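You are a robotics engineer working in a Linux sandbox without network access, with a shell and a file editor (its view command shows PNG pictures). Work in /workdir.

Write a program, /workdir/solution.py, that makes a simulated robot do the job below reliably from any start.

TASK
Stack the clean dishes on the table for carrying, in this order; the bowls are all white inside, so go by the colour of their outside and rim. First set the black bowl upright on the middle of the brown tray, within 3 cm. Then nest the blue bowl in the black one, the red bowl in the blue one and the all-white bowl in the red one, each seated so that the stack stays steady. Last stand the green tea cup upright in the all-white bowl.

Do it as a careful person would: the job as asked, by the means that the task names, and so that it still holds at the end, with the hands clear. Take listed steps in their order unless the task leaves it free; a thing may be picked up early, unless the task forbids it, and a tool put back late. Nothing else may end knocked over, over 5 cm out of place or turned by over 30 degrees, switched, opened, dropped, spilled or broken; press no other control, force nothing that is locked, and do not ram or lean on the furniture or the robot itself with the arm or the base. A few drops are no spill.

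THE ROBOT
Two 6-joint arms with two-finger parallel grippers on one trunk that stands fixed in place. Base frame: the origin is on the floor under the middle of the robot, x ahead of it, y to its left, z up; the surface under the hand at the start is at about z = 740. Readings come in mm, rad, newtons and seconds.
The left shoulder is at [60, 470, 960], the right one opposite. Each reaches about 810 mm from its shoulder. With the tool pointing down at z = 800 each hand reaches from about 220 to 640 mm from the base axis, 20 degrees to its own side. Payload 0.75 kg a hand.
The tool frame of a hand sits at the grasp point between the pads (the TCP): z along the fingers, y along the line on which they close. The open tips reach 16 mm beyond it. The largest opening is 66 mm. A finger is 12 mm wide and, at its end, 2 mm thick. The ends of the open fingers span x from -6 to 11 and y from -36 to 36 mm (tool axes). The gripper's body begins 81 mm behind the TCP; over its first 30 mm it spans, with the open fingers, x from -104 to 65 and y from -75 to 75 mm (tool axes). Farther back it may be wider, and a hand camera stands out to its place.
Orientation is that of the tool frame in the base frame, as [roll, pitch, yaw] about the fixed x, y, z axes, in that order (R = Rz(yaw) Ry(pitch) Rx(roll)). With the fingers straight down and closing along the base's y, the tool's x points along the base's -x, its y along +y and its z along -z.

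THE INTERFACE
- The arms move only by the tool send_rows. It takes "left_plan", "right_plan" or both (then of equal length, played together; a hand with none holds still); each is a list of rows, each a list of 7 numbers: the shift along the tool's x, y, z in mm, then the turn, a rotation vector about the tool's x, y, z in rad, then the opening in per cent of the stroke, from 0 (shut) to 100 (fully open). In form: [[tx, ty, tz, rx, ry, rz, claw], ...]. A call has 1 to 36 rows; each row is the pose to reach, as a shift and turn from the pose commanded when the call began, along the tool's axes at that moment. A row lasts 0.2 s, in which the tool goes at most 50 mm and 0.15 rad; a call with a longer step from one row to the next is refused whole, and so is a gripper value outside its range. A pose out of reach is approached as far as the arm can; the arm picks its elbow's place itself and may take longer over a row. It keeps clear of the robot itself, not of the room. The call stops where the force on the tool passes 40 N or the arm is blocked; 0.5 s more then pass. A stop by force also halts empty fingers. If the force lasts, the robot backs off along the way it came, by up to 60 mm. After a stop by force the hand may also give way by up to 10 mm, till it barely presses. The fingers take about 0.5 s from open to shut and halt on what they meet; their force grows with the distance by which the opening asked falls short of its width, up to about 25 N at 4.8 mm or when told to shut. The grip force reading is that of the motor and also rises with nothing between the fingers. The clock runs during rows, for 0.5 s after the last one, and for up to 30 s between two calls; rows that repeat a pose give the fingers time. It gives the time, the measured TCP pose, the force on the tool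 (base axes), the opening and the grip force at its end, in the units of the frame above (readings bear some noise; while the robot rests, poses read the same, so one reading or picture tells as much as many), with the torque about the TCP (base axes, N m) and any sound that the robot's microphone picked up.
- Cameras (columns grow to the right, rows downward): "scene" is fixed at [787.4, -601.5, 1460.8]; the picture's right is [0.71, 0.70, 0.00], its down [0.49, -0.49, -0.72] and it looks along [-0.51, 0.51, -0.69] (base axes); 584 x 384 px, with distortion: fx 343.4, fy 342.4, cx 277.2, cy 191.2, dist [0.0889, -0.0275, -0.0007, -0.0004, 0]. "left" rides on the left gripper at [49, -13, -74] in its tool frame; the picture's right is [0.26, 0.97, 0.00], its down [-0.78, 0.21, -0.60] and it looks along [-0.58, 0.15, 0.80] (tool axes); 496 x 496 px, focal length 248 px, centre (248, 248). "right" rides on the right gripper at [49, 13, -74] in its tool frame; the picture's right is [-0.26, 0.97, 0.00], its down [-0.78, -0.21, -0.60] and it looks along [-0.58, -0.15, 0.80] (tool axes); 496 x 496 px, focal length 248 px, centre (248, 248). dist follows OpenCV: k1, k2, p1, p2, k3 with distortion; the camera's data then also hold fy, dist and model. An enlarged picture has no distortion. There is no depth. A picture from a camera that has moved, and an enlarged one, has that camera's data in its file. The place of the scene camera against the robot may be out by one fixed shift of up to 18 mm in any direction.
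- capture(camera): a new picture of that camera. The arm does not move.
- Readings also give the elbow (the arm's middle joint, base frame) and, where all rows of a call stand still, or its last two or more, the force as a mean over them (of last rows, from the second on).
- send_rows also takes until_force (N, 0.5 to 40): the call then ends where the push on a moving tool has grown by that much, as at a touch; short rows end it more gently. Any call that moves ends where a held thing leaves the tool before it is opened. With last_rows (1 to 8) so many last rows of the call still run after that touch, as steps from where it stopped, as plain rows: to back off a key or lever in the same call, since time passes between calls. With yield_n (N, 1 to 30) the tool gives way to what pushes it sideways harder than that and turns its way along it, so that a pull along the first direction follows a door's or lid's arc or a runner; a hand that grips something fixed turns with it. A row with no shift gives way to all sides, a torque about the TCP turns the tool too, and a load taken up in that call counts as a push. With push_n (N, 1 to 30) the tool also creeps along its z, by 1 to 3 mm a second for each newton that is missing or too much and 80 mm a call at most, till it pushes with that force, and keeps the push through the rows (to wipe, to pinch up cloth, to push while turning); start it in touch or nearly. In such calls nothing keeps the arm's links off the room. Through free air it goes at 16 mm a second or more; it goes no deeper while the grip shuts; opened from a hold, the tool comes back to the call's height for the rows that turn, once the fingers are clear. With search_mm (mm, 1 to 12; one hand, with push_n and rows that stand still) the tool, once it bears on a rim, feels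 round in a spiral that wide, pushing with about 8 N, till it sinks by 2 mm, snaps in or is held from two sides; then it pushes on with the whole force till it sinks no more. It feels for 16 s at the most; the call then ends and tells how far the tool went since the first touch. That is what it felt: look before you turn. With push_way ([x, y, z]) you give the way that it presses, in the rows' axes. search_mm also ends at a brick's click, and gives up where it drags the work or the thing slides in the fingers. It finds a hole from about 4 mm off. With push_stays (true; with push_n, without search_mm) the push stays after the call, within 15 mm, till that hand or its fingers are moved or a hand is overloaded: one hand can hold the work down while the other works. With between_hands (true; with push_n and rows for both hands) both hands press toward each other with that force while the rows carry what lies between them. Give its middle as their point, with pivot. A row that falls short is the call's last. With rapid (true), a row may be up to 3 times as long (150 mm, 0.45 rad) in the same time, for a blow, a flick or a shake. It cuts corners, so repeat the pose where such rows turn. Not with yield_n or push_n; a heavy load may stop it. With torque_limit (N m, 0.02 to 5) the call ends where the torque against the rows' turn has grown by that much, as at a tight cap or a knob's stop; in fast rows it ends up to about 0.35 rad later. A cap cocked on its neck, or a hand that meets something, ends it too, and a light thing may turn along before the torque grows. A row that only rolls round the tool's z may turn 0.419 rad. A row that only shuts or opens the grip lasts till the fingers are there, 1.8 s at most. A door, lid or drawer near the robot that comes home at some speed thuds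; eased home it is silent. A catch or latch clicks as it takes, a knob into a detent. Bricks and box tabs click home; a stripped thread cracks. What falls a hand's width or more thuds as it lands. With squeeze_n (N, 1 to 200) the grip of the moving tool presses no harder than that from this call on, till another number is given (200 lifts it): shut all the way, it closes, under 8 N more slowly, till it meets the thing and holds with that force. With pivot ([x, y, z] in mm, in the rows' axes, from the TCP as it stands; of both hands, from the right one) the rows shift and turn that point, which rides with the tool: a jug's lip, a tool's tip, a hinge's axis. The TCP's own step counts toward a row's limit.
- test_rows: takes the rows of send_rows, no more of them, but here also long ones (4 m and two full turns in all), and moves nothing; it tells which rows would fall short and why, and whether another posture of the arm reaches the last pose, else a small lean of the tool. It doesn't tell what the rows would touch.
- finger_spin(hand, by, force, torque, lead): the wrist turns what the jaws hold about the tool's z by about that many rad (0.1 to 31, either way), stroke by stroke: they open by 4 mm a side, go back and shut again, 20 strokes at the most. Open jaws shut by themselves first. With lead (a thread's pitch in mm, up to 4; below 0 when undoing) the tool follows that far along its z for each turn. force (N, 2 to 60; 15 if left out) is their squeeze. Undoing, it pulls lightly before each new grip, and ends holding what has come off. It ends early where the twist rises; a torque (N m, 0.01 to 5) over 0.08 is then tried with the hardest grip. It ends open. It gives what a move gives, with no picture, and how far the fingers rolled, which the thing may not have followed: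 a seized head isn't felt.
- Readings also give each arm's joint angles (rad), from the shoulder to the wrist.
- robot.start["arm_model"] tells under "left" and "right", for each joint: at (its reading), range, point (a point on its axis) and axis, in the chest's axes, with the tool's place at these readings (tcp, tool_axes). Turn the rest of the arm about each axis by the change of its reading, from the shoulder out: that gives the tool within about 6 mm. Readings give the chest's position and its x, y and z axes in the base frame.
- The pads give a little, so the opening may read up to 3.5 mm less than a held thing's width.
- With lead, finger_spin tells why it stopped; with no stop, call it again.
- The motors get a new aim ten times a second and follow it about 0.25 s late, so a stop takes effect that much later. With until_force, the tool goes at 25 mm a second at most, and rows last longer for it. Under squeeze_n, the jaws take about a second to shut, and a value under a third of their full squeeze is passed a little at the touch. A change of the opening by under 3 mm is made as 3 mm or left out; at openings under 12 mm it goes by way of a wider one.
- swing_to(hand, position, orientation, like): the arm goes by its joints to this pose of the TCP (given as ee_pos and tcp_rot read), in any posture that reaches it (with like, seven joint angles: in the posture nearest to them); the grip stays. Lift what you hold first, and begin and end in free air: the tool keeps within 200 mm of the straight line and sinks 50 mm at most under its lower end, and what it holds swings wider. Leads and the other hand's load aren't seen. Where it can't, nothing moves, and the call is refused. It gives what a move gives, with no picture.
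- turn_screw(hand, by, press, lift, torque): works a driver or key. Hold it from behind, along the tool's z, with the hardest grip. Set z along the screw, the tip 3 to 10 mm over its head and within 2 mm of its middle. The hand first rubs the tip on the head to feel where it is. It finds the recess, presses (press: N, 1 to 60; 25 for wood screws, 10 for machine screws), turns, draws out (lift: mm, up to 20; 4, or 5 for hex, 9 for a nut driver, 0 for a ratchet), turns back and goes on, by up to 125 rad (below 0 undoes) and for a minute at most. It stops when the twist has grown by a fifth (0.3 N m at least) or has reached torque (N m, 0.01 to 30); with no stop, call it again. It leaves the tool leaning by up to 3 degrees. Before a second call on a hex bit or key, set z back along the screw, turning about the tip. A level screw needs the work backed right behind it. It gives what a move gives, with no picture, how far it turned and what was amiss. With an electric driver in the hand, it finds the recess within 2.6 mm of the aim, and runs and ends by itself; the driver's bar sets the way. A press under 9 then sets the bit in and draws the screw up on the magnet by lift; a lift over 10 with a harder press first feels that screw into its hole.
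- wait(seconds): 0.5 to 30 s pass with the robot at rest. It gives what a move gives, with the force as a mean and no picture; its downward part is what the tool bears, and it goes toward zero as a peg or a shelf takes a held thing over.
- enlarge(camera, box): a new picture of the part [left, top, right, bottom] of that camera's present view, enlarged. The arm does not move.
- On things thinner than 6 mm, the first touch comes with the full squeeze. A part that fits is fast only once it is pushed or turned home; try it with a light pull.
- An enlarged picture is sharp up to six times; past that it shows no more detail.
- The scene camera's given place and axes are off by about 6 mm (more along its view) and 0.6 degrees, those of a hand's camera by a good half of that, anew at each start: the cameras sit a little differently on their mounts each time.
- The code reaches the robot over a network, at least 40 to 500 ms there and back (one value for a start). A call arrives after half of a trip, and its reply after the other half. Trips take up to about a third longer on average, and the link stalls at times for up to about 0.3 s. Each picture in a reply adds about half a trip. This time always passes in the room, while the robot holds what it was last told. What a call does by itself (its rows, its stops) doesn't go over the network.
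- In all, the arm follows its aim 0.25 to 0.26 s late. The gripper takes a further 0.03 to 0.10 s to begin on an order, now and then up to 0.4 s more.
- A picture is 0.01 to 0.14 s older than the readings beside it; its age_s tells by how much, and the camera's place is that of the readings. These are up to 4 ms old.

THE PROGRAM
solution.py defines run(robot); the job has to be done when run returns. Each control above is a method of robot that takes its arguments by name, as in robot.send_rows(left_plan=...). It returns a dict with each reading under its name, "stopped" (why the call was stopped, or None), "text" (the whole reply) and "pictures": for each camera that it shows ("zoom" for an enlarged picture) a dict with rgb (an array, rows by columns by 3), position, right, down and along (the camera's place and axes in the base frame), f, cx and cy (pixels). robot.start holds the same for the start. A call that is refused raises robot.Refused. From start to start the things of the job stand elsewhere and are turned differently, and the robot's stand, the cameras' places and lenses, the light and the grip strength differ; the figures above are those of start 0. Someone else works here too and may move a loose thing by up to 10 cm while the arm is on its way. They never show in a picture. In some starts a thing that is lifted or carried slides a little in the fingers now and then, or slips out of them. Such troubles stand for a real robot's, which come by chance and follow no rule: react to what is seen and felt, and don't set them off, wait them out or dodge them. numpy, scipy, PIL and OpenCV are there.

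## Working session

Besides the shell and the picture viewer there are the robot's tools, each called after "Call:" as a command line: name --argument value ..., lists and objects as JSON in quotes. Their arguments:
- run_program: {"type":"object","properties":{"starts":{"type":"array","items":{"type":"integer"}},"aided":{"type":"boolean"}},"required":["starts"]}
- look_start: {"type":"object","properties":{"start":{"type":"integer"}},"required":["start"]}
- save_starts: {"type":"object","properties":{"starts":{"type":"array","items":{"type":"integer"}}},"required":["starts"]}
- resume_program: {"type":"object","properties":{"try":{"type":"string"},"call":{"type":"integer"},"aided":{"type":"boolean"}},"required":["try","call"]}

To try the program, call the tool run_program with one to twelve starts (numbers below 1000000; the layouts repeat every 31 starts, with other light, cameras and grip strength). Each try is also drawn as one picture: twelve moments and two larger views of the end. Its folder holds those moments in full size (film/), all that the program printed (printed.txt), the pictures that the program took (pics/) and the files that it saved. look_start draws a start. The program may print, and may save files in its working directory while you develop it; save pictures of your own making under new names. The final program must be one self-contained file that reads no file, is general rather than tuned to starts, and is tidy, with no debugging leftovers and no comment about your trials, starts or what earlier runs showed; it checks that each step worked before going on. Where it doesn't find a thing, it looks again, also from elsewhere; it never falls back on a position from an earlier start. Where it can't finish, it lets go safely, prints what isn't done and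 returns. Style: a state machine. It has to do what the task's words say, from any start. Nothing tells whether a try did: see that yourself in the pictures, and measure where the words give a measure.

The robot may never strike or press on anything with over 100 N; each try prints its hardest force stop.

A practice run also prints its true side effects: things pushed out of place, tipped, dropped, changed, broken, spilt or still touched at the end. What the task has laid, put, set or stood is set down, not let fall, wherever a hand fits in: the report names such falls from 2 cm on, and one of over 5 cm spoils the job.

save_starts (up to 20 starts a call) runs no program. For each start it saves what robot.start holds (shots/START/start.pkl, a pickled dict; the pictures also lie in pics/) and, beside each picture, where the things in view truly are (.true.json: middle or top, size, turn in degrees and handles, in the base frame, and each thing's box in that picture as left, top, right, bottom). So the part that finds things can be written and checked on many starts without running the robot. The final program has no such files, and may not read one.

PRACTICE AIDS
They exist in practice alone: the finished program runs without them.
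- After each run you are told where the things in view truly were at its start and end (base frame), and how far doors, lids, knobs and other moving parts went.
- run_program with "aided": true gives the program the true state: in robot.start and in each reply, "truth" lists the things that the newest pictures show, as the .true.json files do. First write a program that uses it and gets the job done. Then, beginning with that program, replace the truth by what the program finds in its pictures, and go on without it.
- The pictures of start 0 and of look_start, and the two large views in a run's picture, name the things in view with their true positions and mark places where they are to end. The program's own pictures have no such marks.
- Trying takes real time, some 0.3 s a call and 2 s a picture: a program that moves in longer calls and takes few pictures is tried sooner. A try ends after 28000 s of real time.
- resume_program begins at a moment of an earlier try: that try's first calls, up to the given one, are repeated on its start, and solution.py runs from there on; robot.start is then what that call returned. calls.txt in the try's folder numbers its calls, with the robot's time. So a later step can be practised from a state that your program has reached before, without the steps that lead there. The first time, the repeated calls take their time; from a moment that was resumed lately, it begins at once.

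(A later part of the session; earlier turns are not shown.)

View /workdir/dev/m2.png

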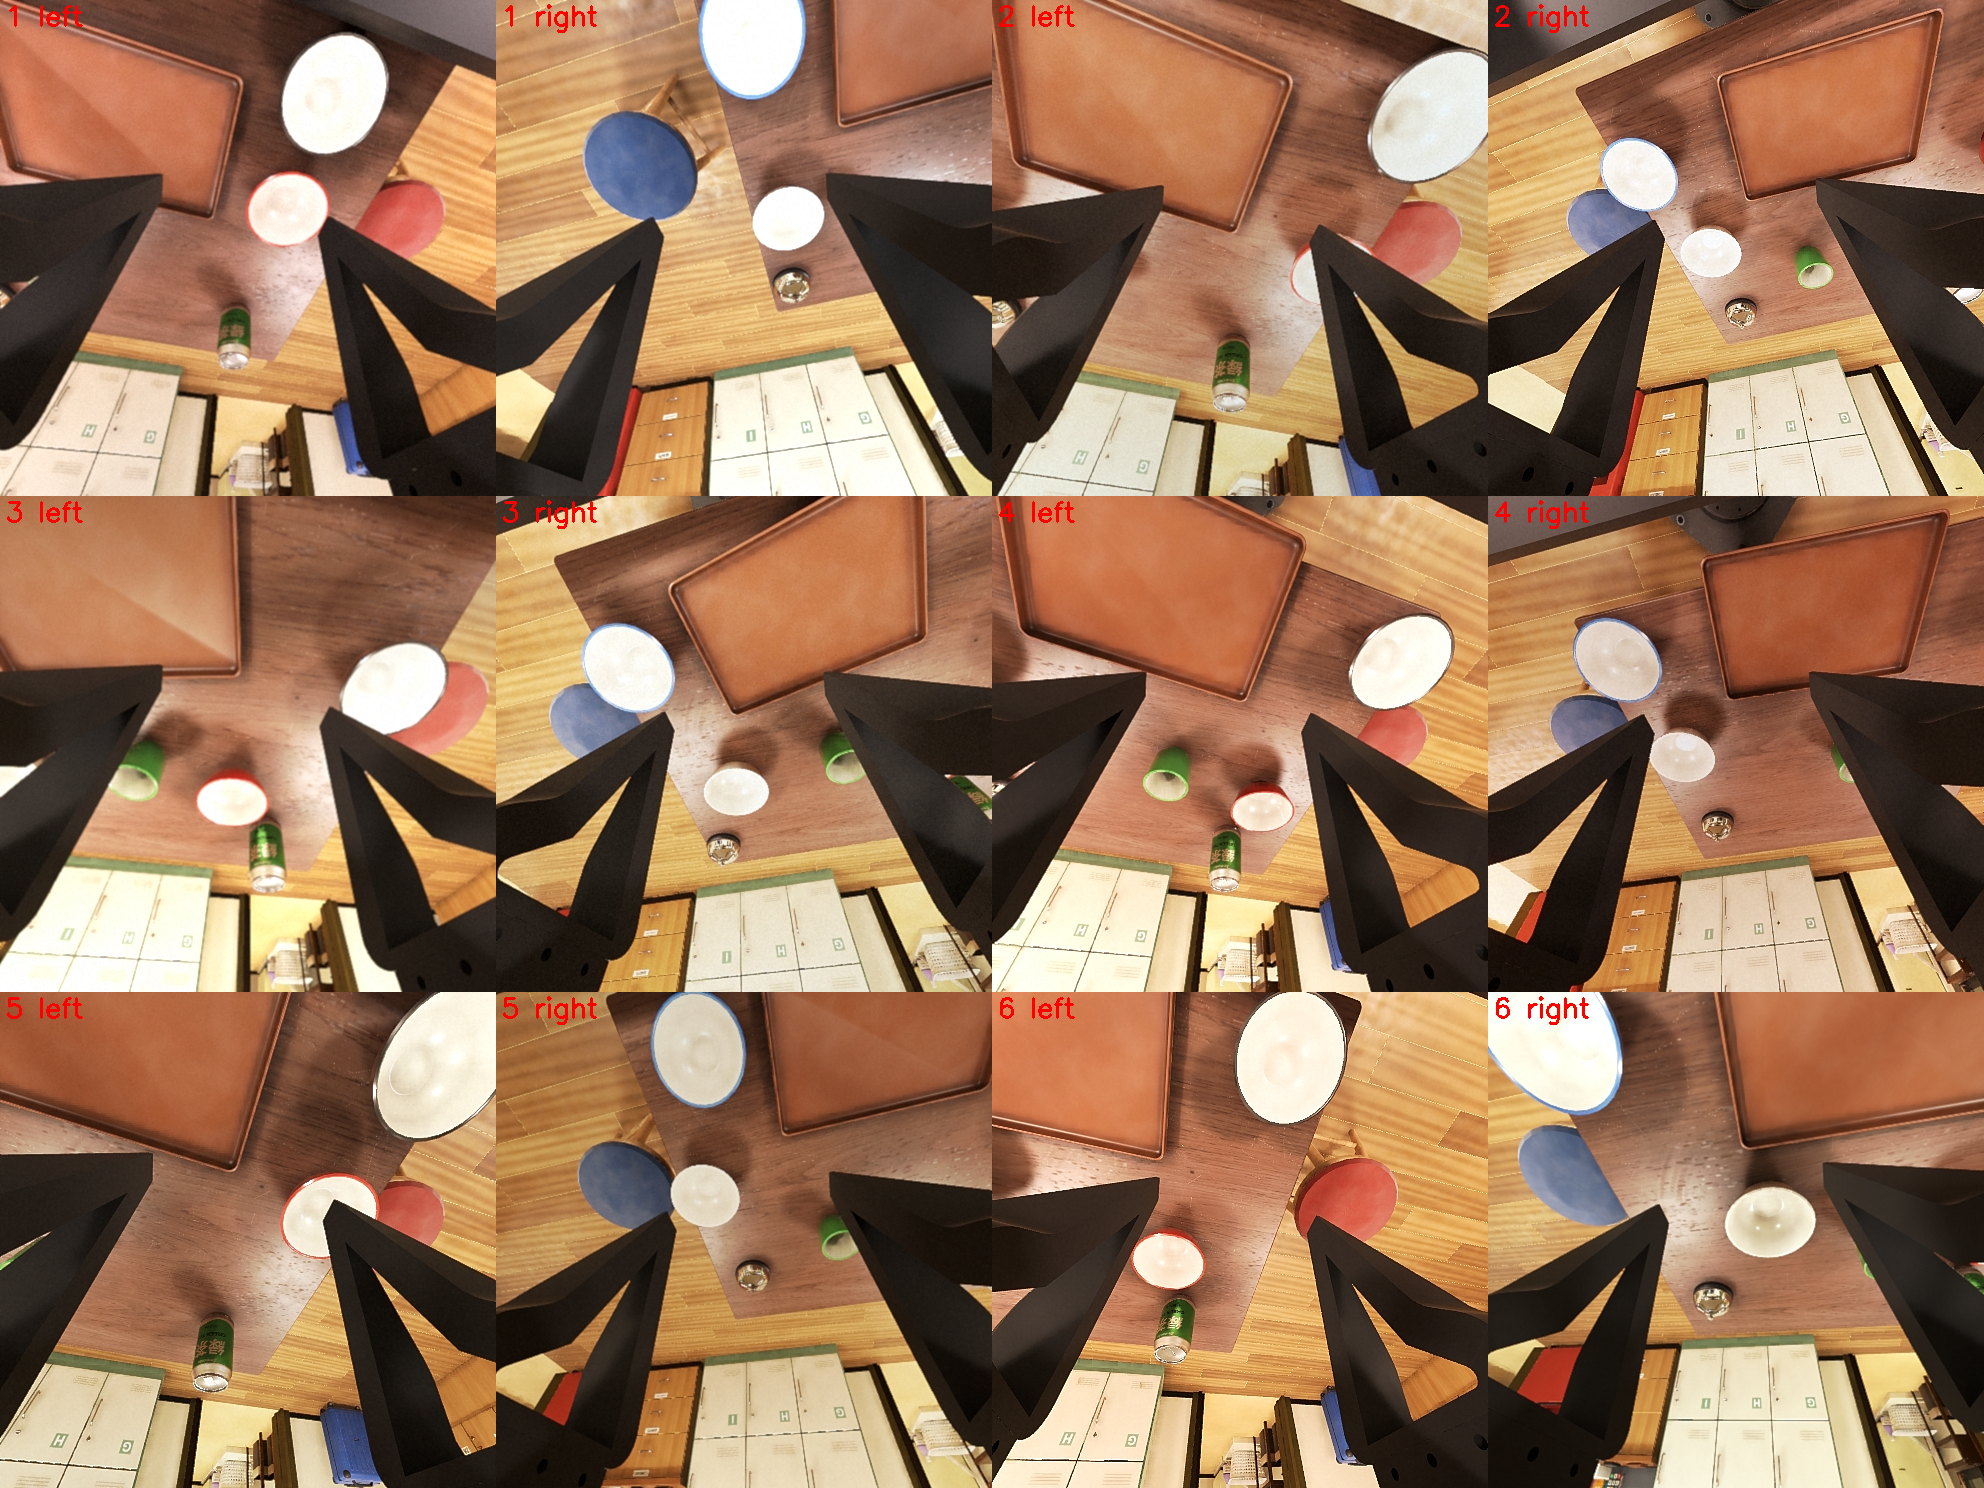

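```bash
cd /workdir; cat > solution.py <<'E'
import numpy as np, pickle, time
from scipy.spatial.transform import Rotation as Rot
np.set_printoptions(precision=3, suppress=True, linewidth=200)
def pose(r,h): return np.array(r[h+'_ee_pos'],float), Rot.from_euler('xyz',r[h+'_tcp_rot']).as_matrix()
DOWN=np.diag([-1.,1,-1])
class A:
    def __init__(s,robot,h):
        s.robot=robot;s.h=h;s.r=robot.start
        s.p,s.R=pose(s.r,h); s.R=DOWN.copy()
    def go(s,p,R,g=100,v=30,w=0.12,**kw):
        d=s.R.T@(np.array(p)-s.p); rv=Rot.from_matrix(s.R.T@R).as_rotvec()
        n=int(max(1,np.ceil(np.linalg.norm(d)/v),np.ceil(np.linalg.norm(rv)/w)))
        rows=[[*(d*k/n),*(rv*k/n),g] for k in range(1,n+1)]
        s.r=s.robot.send_rows(**{s.h+'_plan':[[float(x) for x in r] for r in rows]},**kw)
        s.p=np.array(p,float);s.R=R
        mp,mR=pose(s.r,s.h)
        print(s.h,'t',s.r['t'],'cmd',s.p,'err',mp-s.p,np.degrees(Rot.from_matrix(mR@R.T).as_rotvec()),'F',s.r[s.h+'_force'],s.r['stopped'],list(s.r['pictures']),s.r[s.h+'_joint angles'])
        return s.r
def run(robot):
    T=robot.start['truth']
    print(T)
    for th in T:
        if th['name'] in('rice bowl','tea cup'):
            b=th['box']; cx=(b[0]+b[2])/2; cy=(b[1]+b[3])/2
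            r=robot.enlarge(camera='scene',box=[int(cx-45),int(cy-35),int(cx+45),int(cy+35)])
            print({k:(v if k!='rgb' else v.shape) for k,v in r['pictures']['zoom'].items()})
    print(r['text'])
    a=A(robot,'right')
    r=a.go([400,-200,950],DOWN)
    print(r['text']); print(r.keys())
    R=Rot.from_euler('y',-35,degrees=True).as_matrix()@DOWN
    r=a.go([440,-85,830],R)
    r=robot.capture(camera='right')
    r=a.go([460,-85,790],R)
    r=robot.capture(camera='right')
    r=a.go([460,-85,900],R)
    R2=Rot.from_euler('z',90,degrees=True).as_matrix()@R
    r=a.go([480,100,900],R2)
    r=a.go([480,130,790],R2)
    r=robot.capture(camera='right')
    r=robot.capture(camera='scene')
E
```

```text
(no output)
```

Call:
run_program --starts '[7]' --aided true

```text
start 7: the program crashed; ended at 0 s after 0 calls; force stops 0; side effects: none; picture: runs/002_start7/film.png
truly, at the start (base frame, mm): rice bowl middle [274.0, 271.0, 771.0], turned -172.0 degrees; guest room tray middle [296.0, -38.0, 750.0], turned 87.0 degrees; rice bowl middle [368.0, -284.0, 771.0], turned 56.0 degrees; rice bowl middle [485.0, 254.0, 771.0], turned 142.0 degrees; rice bowl middle [521.0, -291.0, 771.0], turned 176.0 degrees; tea cup middle [545.0, -82.0, 778.0], turned 143.0 degrees; drink can middle [670.0, 200.0, 801.0], turned -60.0 degrees
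truly, at the end (base frame, mm): rice bowl middle [274.0, 271.0, 771.0], turned -172.0 degrees; guest room tray middle [296.0, -38.0, 750.0], turned 87.0 degrees; rice bowl middle [368.0, -284.0, 771.0], turned 56.0 degrees; rice bowl middle [485.0, 254.0, 771.0], turned 142.0 degrees; rice bowl middle [521.0, -291.0, 771.0], turned 176.0 degrees; tea cup middle [545.0, -82.0, 778.0], turned 143.0 degrees; drink can middle [670.0, 200.0, 801.0], turned -60.0 degrees
[{'name': 'rice bowl', 'centre': [274.0, 271.0, 771.0], 'size': [116.0, 110.0, 61.0], 'yaw': -172.0, 'tilt': 0, 'foot_top_z': [740.0, 801.0]}, {'name': 'guest room tray', 'centre': [296.0, -38.0, 750.0], 'size': [300.0, 200.0, 20.0], 'yaw': 87.0, 'tilt': 0, 'foot_top_z': [740.0, 760.0]}, {'name': 'rice bowl', 'centre': [368.0, -284.0, 771.0], 'size': [116.0, 110.0, 61.0], 'yaw': 56.0, 'tilt': 0, 'foot_top_z': [740.0, 801.0]}, {'name': 'rice bowl', 'centre': [485.0, 254.0, 771.0], 'size': [116.0, 110.0, 61.0], 'yaw': 142.0, 'tilt': 0, 'foot_top_z': [740.0, 801.0]}, {'name': 'rice bowl', 'centre': [521.0, -291.0, 771.0], 'size': [116.0, 110.0, 61.0], 'yaw': 176.0, 'tilt': 0, 'foot_top_z': [740.0, 801.0]}, {'name': 'tea cup', 'centre': [545.0, -82.0, 778.0], 'size': [70.0, 67.0, 75.0], 'yaw': 143.0, 'tilt': 0, 'foot_top_z': [740.0, 815.0]}, {'name': 'drink can', 'centre': [670.0, 200.0, 801.0], 'size': [66.0, 66.0, 122.0], 'yaw': -60.0, 'tilt': 0, 'foot_top_z': [740.0, 862.0]}]
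Traceback (most recent call last):
  File "solution.py", line 24, in run
    b=th['box']; cx=(b[0]+b[2])/2; cy=(b[1]+b[3])/2
      ~~^^^^^^^
KeyError: 'box'
```

```bash
cd /workdir; python3 - <<'E'
s=open('solution.py').read()
s=s.replace("b=th['box']; cx=(b[0]+b[2])/2; cy=(b[1]+b[3])/2","P=robot.start['pictures']['scene']; d=np.array(th['centre'])-P['position']; cx=P['cx']+P['f']*(d@P['right'])/(d@P['along']); cy=P['cy']+P['f']*(d@P['down'])/(d@P['along'])")
s=s.replace("    print(T)\n","")
open('solution.py','w').write(s)
E
```

```text
(no output)
```

Call:
run_program --starts '[7]' --aided true

```text
start 7: the program ran to its end; ended at 16 s after 15 calls; force stops 0; side effects: none; picture: runs/003_start7/film.png
truly, at the start (base frame, mm): rice bowl middle [274.0, 271.0, 771.0], turned -172.0 degrees; guest room tray middle [296.0, -38.0, 750.0], turned 87.0 degrees; rice bowl middle [368.0, -284.0, 771.0], turned 56.0 degrees; rice bowl middle [485.0, 254.0, 771.0], turned 142.0 degrees; rice bowl middle [521.0, -291.0, 771.0], turned 176.0 degrees; tea cup middle [545.0, -82.0, 778.0], turned 143.0 degrees; drink can middle [670.0, 200.0, 801.0], turned -60.0 degrees
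truly, at the end (base frame, mm): rice bowl middle [274.0, 271.0, 771.0], turned -172.0 degrees; guest room tray middle [296.0, -38.0, 750.0], turned 87.0 degrees; rice bowl middle [368.0, -284.0, 771.0], turned 56.0 degrees; rice bowl middle [485.0, 254.0, 771.0], turned 142.0 degrees; rice bowl middle [521.0, -291.0, 771.0], turned 176.0 degrees; tea cup middle [545.0, -82.0, 778.0], turned 143.0 degrees; drink can middle [670.0, 200.0, 801.0], turned -60.0 degrees
array([ 0.157,  0.811, -0.564]), 'f': 2489.3, 'cx': -315.2, 'cy': -493.8, 'age_s': 0.095, 'rgb': (385, 584, 3)}
{'position': array([ 236.7, -759.9, 1381.8]), 'right': array([ 0.982, -0.19 ,  0.   ]), 'down': array([-0.107, -0.553, -0.826]), 'along': array([ 0.157,  0.811, -0.564]), 'f': 2468.9, 'cx': -161.0, 'cy': -42.9, 'age_s': 0.117, 'rgb': (385, 584, 3)}
5.50 times; it has an f, cx and cy of its own
right t 4.3 cmd [ 400. -200.  950.] err [-2.1 -1.2  6.7] [-0.091  0.057  0.091] F [-5.8, -4.3, 2.3] None [] [0.672, 0.286, 0.0, 1.536, 0.002, 1.323, 0.67]
t: 4.3
left_ee_pos: [334.2, 117.5, 1047.6]
left_tcp_rot: [3.133, -0.008, 3.139]
left_force: [1.0, -1.8, 1.8]
left_moment: [0.29, 0.11, 0.03]
left_finger_gap: 66.0
left_grip_force: 0.0
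left_joint angles: [0.909, 0.316, 0.0, 1.187, 0.002, 1.653, 0.908]
left_elbow: [152.1, 351.9, 1226.9]
right_ee_pos: [397.9, -201.2, 956.7]
right_tcp_rot: [-3.14, -0.001, -3.14]
right_force: [-5.8, -4.3, 2.3]
right_moment: [-0.25, 0.26, -0.03]
right_finger_gap: 66.0
right_grip_force: 0.0
right_joint angles: [0.672, 0.286, 0.0, 1.536, 0.002, 1.323, 0.67]
right_elbow: [171.2, -381.9, 1231.0]
right joints allow a turn about the tool's z of: [2.269, -3.665]
chest position: [-0.0, 0.0, 960.0]
chest axes: [[1.0, 0.0, 0.0], [0.0, 1.0, 0.0], [0.0, 0.0, 1.0]]
dict_keys(['stopped', 'text', 't', 'left_ee_pos', 'left_tcp_rot', 'left_force', 'left_moment', 'left_finger_gap', 'left_grip_force', 'left_joint angles', 'left_elbow', 'right_ee_pos', 'right_tcp_rot', 'right_force', 'right_moment', 'right_finger_gap', 'right_grip_force', 'right_joint angles', 'right_elbow', "right joints allow a turn about the tool's z of", 'chest position', 'chest axes', 'truth', 'pictures'])
right t 6.4 cmd [440. -85. 830.] err [-2.3 -4.6  3.1] [-0.263  0.623 -0.274] F [-6.9, -12.6, 3.8] None [] [0.963, 0.607, 0.0, 1.583, -0.764, 0.74, 1.491]
right t 8.2 cmd [460. -85. 790.] err [-4.9 -1.7  4.8] [-0.311  0.278  0.162] F [-8.9, -10.0, 6.0] None [] [0.937, 0.717, 0.0, 1.529, -0.815, 0.684, 1.525]
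right t 10.3 cmd [460. -85. 900.] err [ -2.7   0.3 -20. ] [-1.992  1.57   0.184] F [1.0, -0.3, -9.1] None [] [0.937, 0.585, 0.0, 1.438, -0.639, 0.88, 1.278]
right t 13.8 cmd [480. 100. 900.] err [ -3.9 -17.6  -1.8] [-0.782  0.223 -7.687] F [-10.1, -10.1, 3.0] None [] [0.833, 1.164, 0.0, 0.276, 0.349, 1.215, -0.644]
right t 14.8 cmd [480. 130. 790.] err [ -1.5 -45.4  86.2] [-0.886  0.374 -7.761] F [-3.4, -4.2, 5.1] None [] [0.833, 1.225, 0.0, 0.225, 0.351, 1.208, -0.646]
```

View /workdir/dev/m.png

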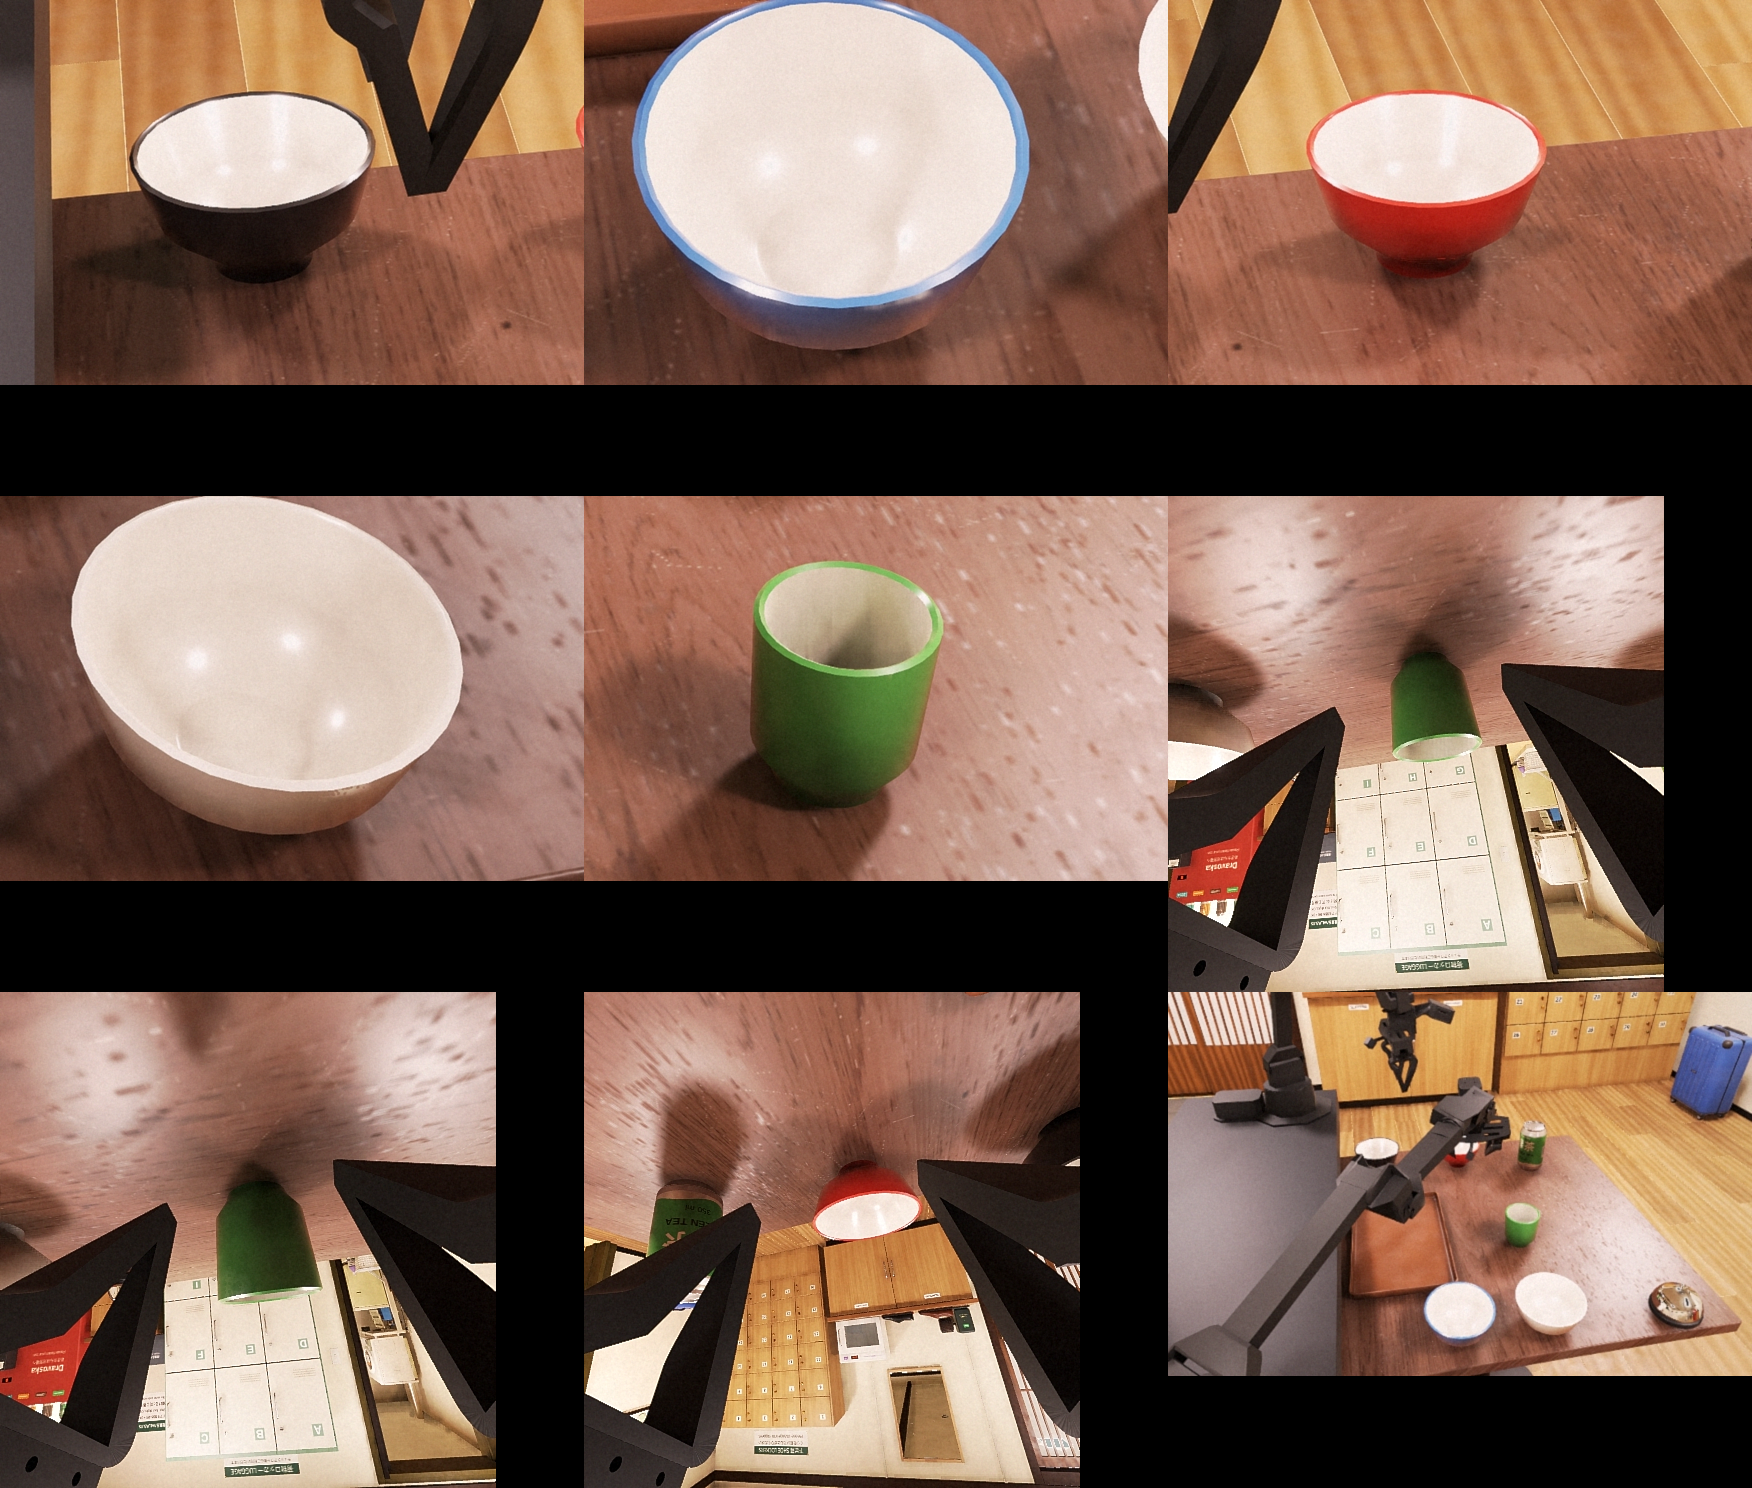

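```bash
cd /workdir; cat > dev/geo.py <<'E'
import json, numpy as np, cv2, pickle
from PIL import Image
from scipy.optimize import least_squares
from scipy.ndimage import map_coordinates
np.set_printoptions(precision=2, suppress=True, linewidth=200)
def load(name):
    d=json.load(open(name+'.json')); d={k:(np.array(v) if isinstance(v,list) else v) for k,v in d.items()}
    d['rgb']=np.array(Image.open(name+'.png').convert('RGB')); return d
def axes(P):
    M=np.array([P['right'],P['down'],P['along']]); u,_,v=np.linalg.svd(M); return u@v
def proj(P,X):
    d=(np.asarray(X,float)-P['position'])@axes(P).T
    x=d[...,0]/d[...,2];y=d[...,1]/d[...,2]
    if 'dist' in P:
        k1,k2,p1,p2,k3=P['dist']; r2=x*x+y*y; s=1+k1*r2+k2*r2**2+k3*r2**3
        x,y=x*s+2*p1*x*y+p2*(r2+2*x*x), y*s+p1*(r2+2*y*y)+2*p2*x*y
    return np.stack([P['cx']+P['f']*x,P['cy']+P.get('fy',P['f'])*y],-1)
def circ(c,r,n=120):
    a=np.linspace(0,2*np.pi,n,endpoint=False); return np.array(c)+np.c_[r*np.cos(a),r*np.sin(a),0*a]
E
cat > dev/prof.py <<'E'
import sys; sys.path.insert(0,'dev')
from geo import *
def ray(P,uv):
    uv=np.asarray(uv,float)
    d=np.c_[(uv[:,0]-P['cx'])/P['f'],(uv[:,1]-P['cy'])/P['f'],np.ones(len(uv))]@axes(P); return d
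def fitplane(P,uv,z):
    d=ray(P,uv); X=P['position']+d*((z-P['position'][2])/d[:,2])[:,None]
    r=least_squares(lambda p:np.hypot(X[:,0]-p[0],X[:,1]-p[1])-p[2],[*X[:,:2].mean(0),50],loss='soft_l1',f_scale=.3)
    return r.x,np.std(r.fun)
for n,z in (('001',801),('003',801),('002',801),('004',801)):
    P=load(f'runs/003_start7/pics/{n}_zoom'); m=(P['rgb'].min(2)>165).astype(np.uint8)
    m=cv2.morphologyEx(m,cv2.MORPH_OPEN,np.ones((5,5)))
    c=max(cv2.findContours(m,cv2.RETR_EXTERNAL,cv2.CHAIN_APPROX_NONE)[0],key=cv2.contourArea)[:,0]
    print(n,fitplane(P,c,z))
P=load('runs/003_start7/pics/003_zoom'); m=(P['rgb'].min(2)>165).astype(np.uint8)
m=cv2.morphologyEx(m,cv2.MORPH_OPEN,np.ones((5,5)))
c=max(cv2.findContours(m,cv2.RETR_EXTERNAL,cv2.CHAIN_APPROX_NONE)[0],key=cv2.contourArea)[:,0]
(x,y,r),_=fitplane(P,c,801)
im=cv2.resize(P['rgb'],None,fx=4,fy=4,interpolation=cv2.INTER_CUBIC); im=np.clip(255*(im/255.)**0.7,0,255).astype(np.uint8)
for rr,zz in [(58,60.5),(52,38),(42,21),(24,8),(23,0)]:
    for u in proj(P,circ([x,y,740+zz],rr,200)): cv2.circle(im,(int((u[0]+.5)*4),int((u[1]+.5)*4)),1,(0,255,255),-1)
a=im[320:1160,500:1600]
P=load('runs/003_start7/pics/005_zoom')
im=cv2.resize(P['rgb'],None,fx=3,fy=3,interpolation=cv2.INTER_CUBIC); im=np.clip(255*(im/255.)**0.7,0,255).astype(np.uint8)
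(x,y,r),s=fitplane(P,[(170,110),(250,65),(358,130),(290,181),(200,158),(320,82),(185,82)],815);print(x,y,r,s)
for rr,zz in [(35,75),(31.5,75),(33,22),(25,7),(22,0)]:
    for u in proj(P,circ([x,y,740+zz],rr,200)): cv2.circle(im,(int((u[0]+.5)*3),int((u[1]+.5)*3)),1,(0,255,255),-1)
b=im[150:990,420:1150]
Image.fromarray(np.hstack([a,b])).save('dev/m.png')
E
python3 dev/prof.py
```

```text
001 (array([256.01, 268.12,  53.36]), np.float64(1.0225826036865353))
003 (array([466.07, 251.59,  53.31]), np.float64(1.0807449060792853))
002 (array([ 352.92, -283.65,   54.35]), np.float64(1.012231778113162))
004 (array([ 505.95, -289.41,   57.5 ]), np.float64(0.19061387553601372))
528.806655110476 -80.3143444234955 34.66302536896163 0.4608589594454761
```

View /workdir/dev/m.png

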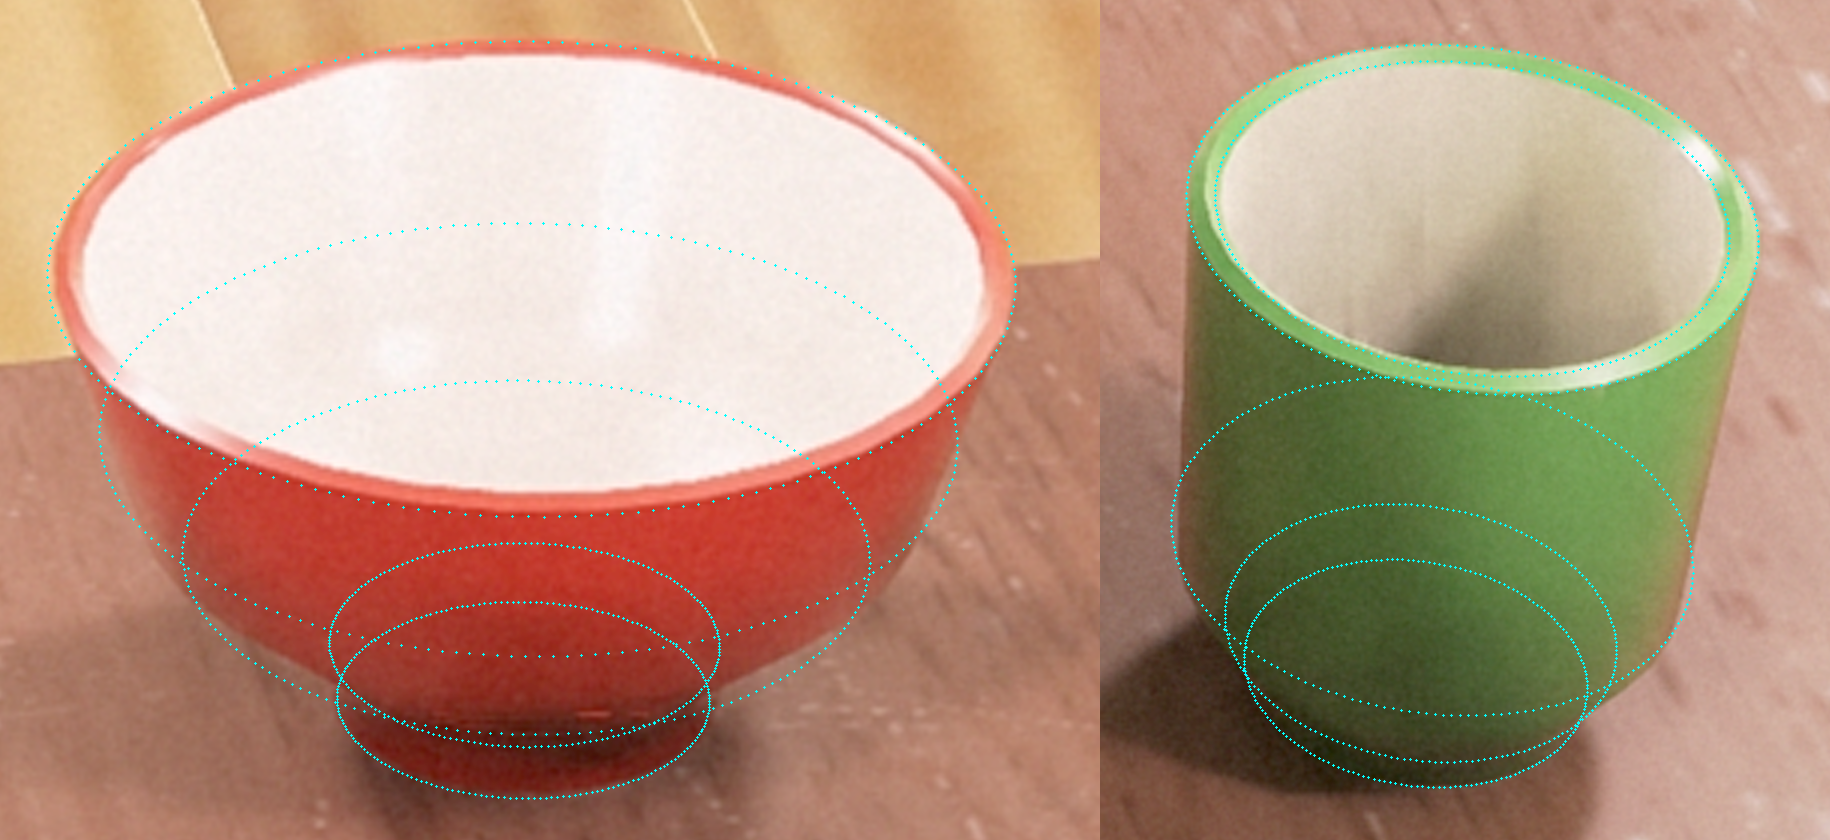

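```bash
cd /workdir; cat > dev/kin.py <<'E'
import numpy as np
from scipy.spatial.transform import Rotation as Rot
USED=[0,1,3,4,5,6]
def rot(v): return Rot.from_rotvec(v).as_matrix()
def rotvec(R): return Rot.from_matrix(R).as_rotvec()
class Chain:
    def __init__(s,start,h):
        m=start['arm_model'][h]; o=np.array(start['chest position']); C=np.array(start['chest axes']).T
        s.at=np.array(m['at'])[USED]; s.lim=np.array(m['range'])[USED]
        s.pt=np.array(m['point'])[USED]@C.T+o; s.ax=np.array(m['axis'])[USED]@C.T; s.ax/=np.linalg.norm(s.ax,axis=1)[:,None]
        s.p0=C@m['tcp']+o; s.R0=Rot.from_matrix(C@np.array(m['tool_axes']).T).as_matrix()
    def fk(s,q):
        R=np.eye(3);t=np.zeros(3);P=[];A=[]
        for j in range(6):
            P.append(R@s.pt[j]+t);A.append(R@s.ax[j])
            Q=rot(s.ax[j]*(q[j]-s.at[j])); t=t+R@(s.pt[j]-Q@s.pt[j]); R=R@Q
        p=R@s.p0+t; P=np.array(P);A=np.array(A)
        return p,R@s.R0,np.vstack([np.cross(A,p-P).T,A.T]),P
    def ik(s,p,R,q):
        q=np.array(q,float);W=np.array([1,1,1,200,200,200.])
        for _ in range(60):
            a,B,J,_=s.fk(q); e=np.r_[p-a,rotvec(R@B.T)]*W
            if np.linalg.norm(e)<.02: break
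            J=J*W[:,None]; d=np.linalg.solve(J.T@J+4*np.eye(6),J.T@e); q+=d*min(1,.3/np.abs(d).max())
        return q
E
(cat dev/kin.py; cat <<'E'
import pickle
np.set_printoptions(precision=3, suppress=True, linewidth=200)
def pose(r,h): return np.array(r[h+'_ee_pos'],float), Rot.from_euler('xyz',r[h+'_tcp_rot']).as_matrix()
DOWN=np.diag([-1.,1,-1])
LOG=[]
class A:
    def __init__(s,robot,h):
        s.robot=robot;s.h=h;s.r=robot.start
        s.p,s.R=pose(s.r,h); s.R=DOWN.copy()
    def go(s,p,R,g=100,v=30,w=0.12,hold=0,**kw):
        d=s.R.T@(np.array(p)-s.p); rv=Rot.from_matrix(s.R.T@R).as_rotvec()
        n=int(max(1,np.ceil(np.linalg.norm(d)/v),np.ceil(np.linalg.norm(rv)/w)))
        rows=[[*(d*k/n),*(rv*k/n),g] for k in range(1,n+1)]
        rows+=rows[-1:]*hold
        s.r=s.robot.send_rows(**{s.h+'_plan':[[float(x) for x in r] for r in rows]},**kw)
        s.p=np.array(p,float);s.R=R
        LOG.append((s.h,s.p.copy(),s.R.copy(),{k:v for k,v in s.r.items() if k not in('truth','pictures')}))
        if s.r['stopped']: print(s.r['text'])
        return s.r
def grip_R(az,tilt,side):
    out=np.array([np.cos(az),np.sin(az),0]); z=-out*np.sin(tilt)+np.array([0,0,-np.cos(tilt)])
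    y=side*(-out*np.cos(tilt)+np.array([0,0,np.sin(tilt)])); return np.c_[np.cross(y,z),y,z]
def run(robot):
    rng=np.random.default_rng(1)
    for h,sg in(('right',-1),('left',1)):
        a=A(robot,h); a.go([300,sg*400,1000],DOWN)
        if h=='right': b=a
    for a,sg in ((b,-1),(a,1)):
        S=np.array([60,sg*470])
        for c in ([330,sg*280],[560,sg*250],[330,0],[330,-sg*80]):
            d=S-c; az=np.arctan2(d[1],d[0]); R=grip_R(az,.28,-sg)
            p=np.r_[c+55*d/np.linalg.norm(d),930]
            a.go(p+[0,0,30],R); a.go(p,R); a.go(p,R,hold=3)
            for dz in (-5,-10,-15,-20,-15,-10,-5,0,5,10,15,20): a.go(p+[0,0,dz],R)
            for k in range(8): a.go(p+rng.normal(0,12,3),rot(rng.normal(0,.04,3))@R)
        a.go([300,sg*400,1000],DOWN)
    pickle.dump((dict(robot.start,pictures=None),LOG),open('log.pkl','wb'))
E
) > solution.py
```

```text
(no output)
```

Call:
run_program --starts '[7,3]' --aided true

```text
start 7: the program ran to its end; ended at 224 s after 188 calls; force stops 0; side effects: none; picture: runs/004_start7/film.png
truly, at the start (base frame, mm): rice bowl middle [274.0, 271.0, 771.0], turned -172.0 degrees; guest room tray middle [296.0, -38.0, 750.0], turned 87.0 degrees; rice bowl middle [368.0, -284.0, 771.0], turned 56.0 degrees; rice bowl middle [485.0, 254.0, 771.0], turned 142.0 degrees; rice bowl middle [521.0, -291.0, 771.0], turned 176.0 degrees; tea cup middle [545.0, -82.0, 778.0], turned 143.0 degrees; drink can middle [670.0, 200.0, 801.0], turned -60.0 degrees
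truly, at the end (base frame, mm): rice bowl middle [274.0, 271.0, 771.0], turned -172.0 degrees; guest room tray middle [296.0, -38.0, 750.0], turned 87.0 degrees; rice bowl middle [368.0, -284.0, 771.0], turned 56.0 degrees; rice bowl middle [485.0, 254.0, 771.0], turned 142.0 degrees; rice bowl middle [521.0, -291.0, 771.0], turned 176.0 degrees; tea cup middle [545.0, -82.0, 778.0], turned 143.0 degrees

start 3: the program ran to its end; ended at 192 s after 188 calls; force stops 0; side effects: none; picture: runs/004_start3/film.png
truly, at the start (base frame, mm): rice bowl middle [383.0, 276.0, 771.0], turned -100.0 degrees; guest room tray middle [334.0, -58.0, 750.0], turned 100.0 degrees; rice bowl middle [340.0, -295.0, 771.0], turned -90.0 degrees; rice bowl middle [599.0, 120.0, 771.0], turned -90.0 degrees; rice bowl middle [586.0, -216.0, 771.0], turned -4.0 degrees; tea cup middle [561.0, -24.0, 778.0], turned 70.0 degrees; drink can middle [720.0, 200.0, 801.0], turned -60.0 degrees
truly, at the end (base frame, mm): rice bowl middle [383.0, 276.0, 771.0], turned -100.0 degrees; guest room tray middle [334.0, -58.0, 750.0], turned 100.0 degrees; rice bowl middle [340.0, -295.0, 771.0], turned -90.0 degrees; rice bowl middle [599.0, 120.0, 771.0], turned -90.0 degrees; rice bowl middle [586.0, -216.0, 771.0], turned -4.0 degrees; tea cup middle [561.0, -24.0, 778.0], turned 70.0 degrees
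```

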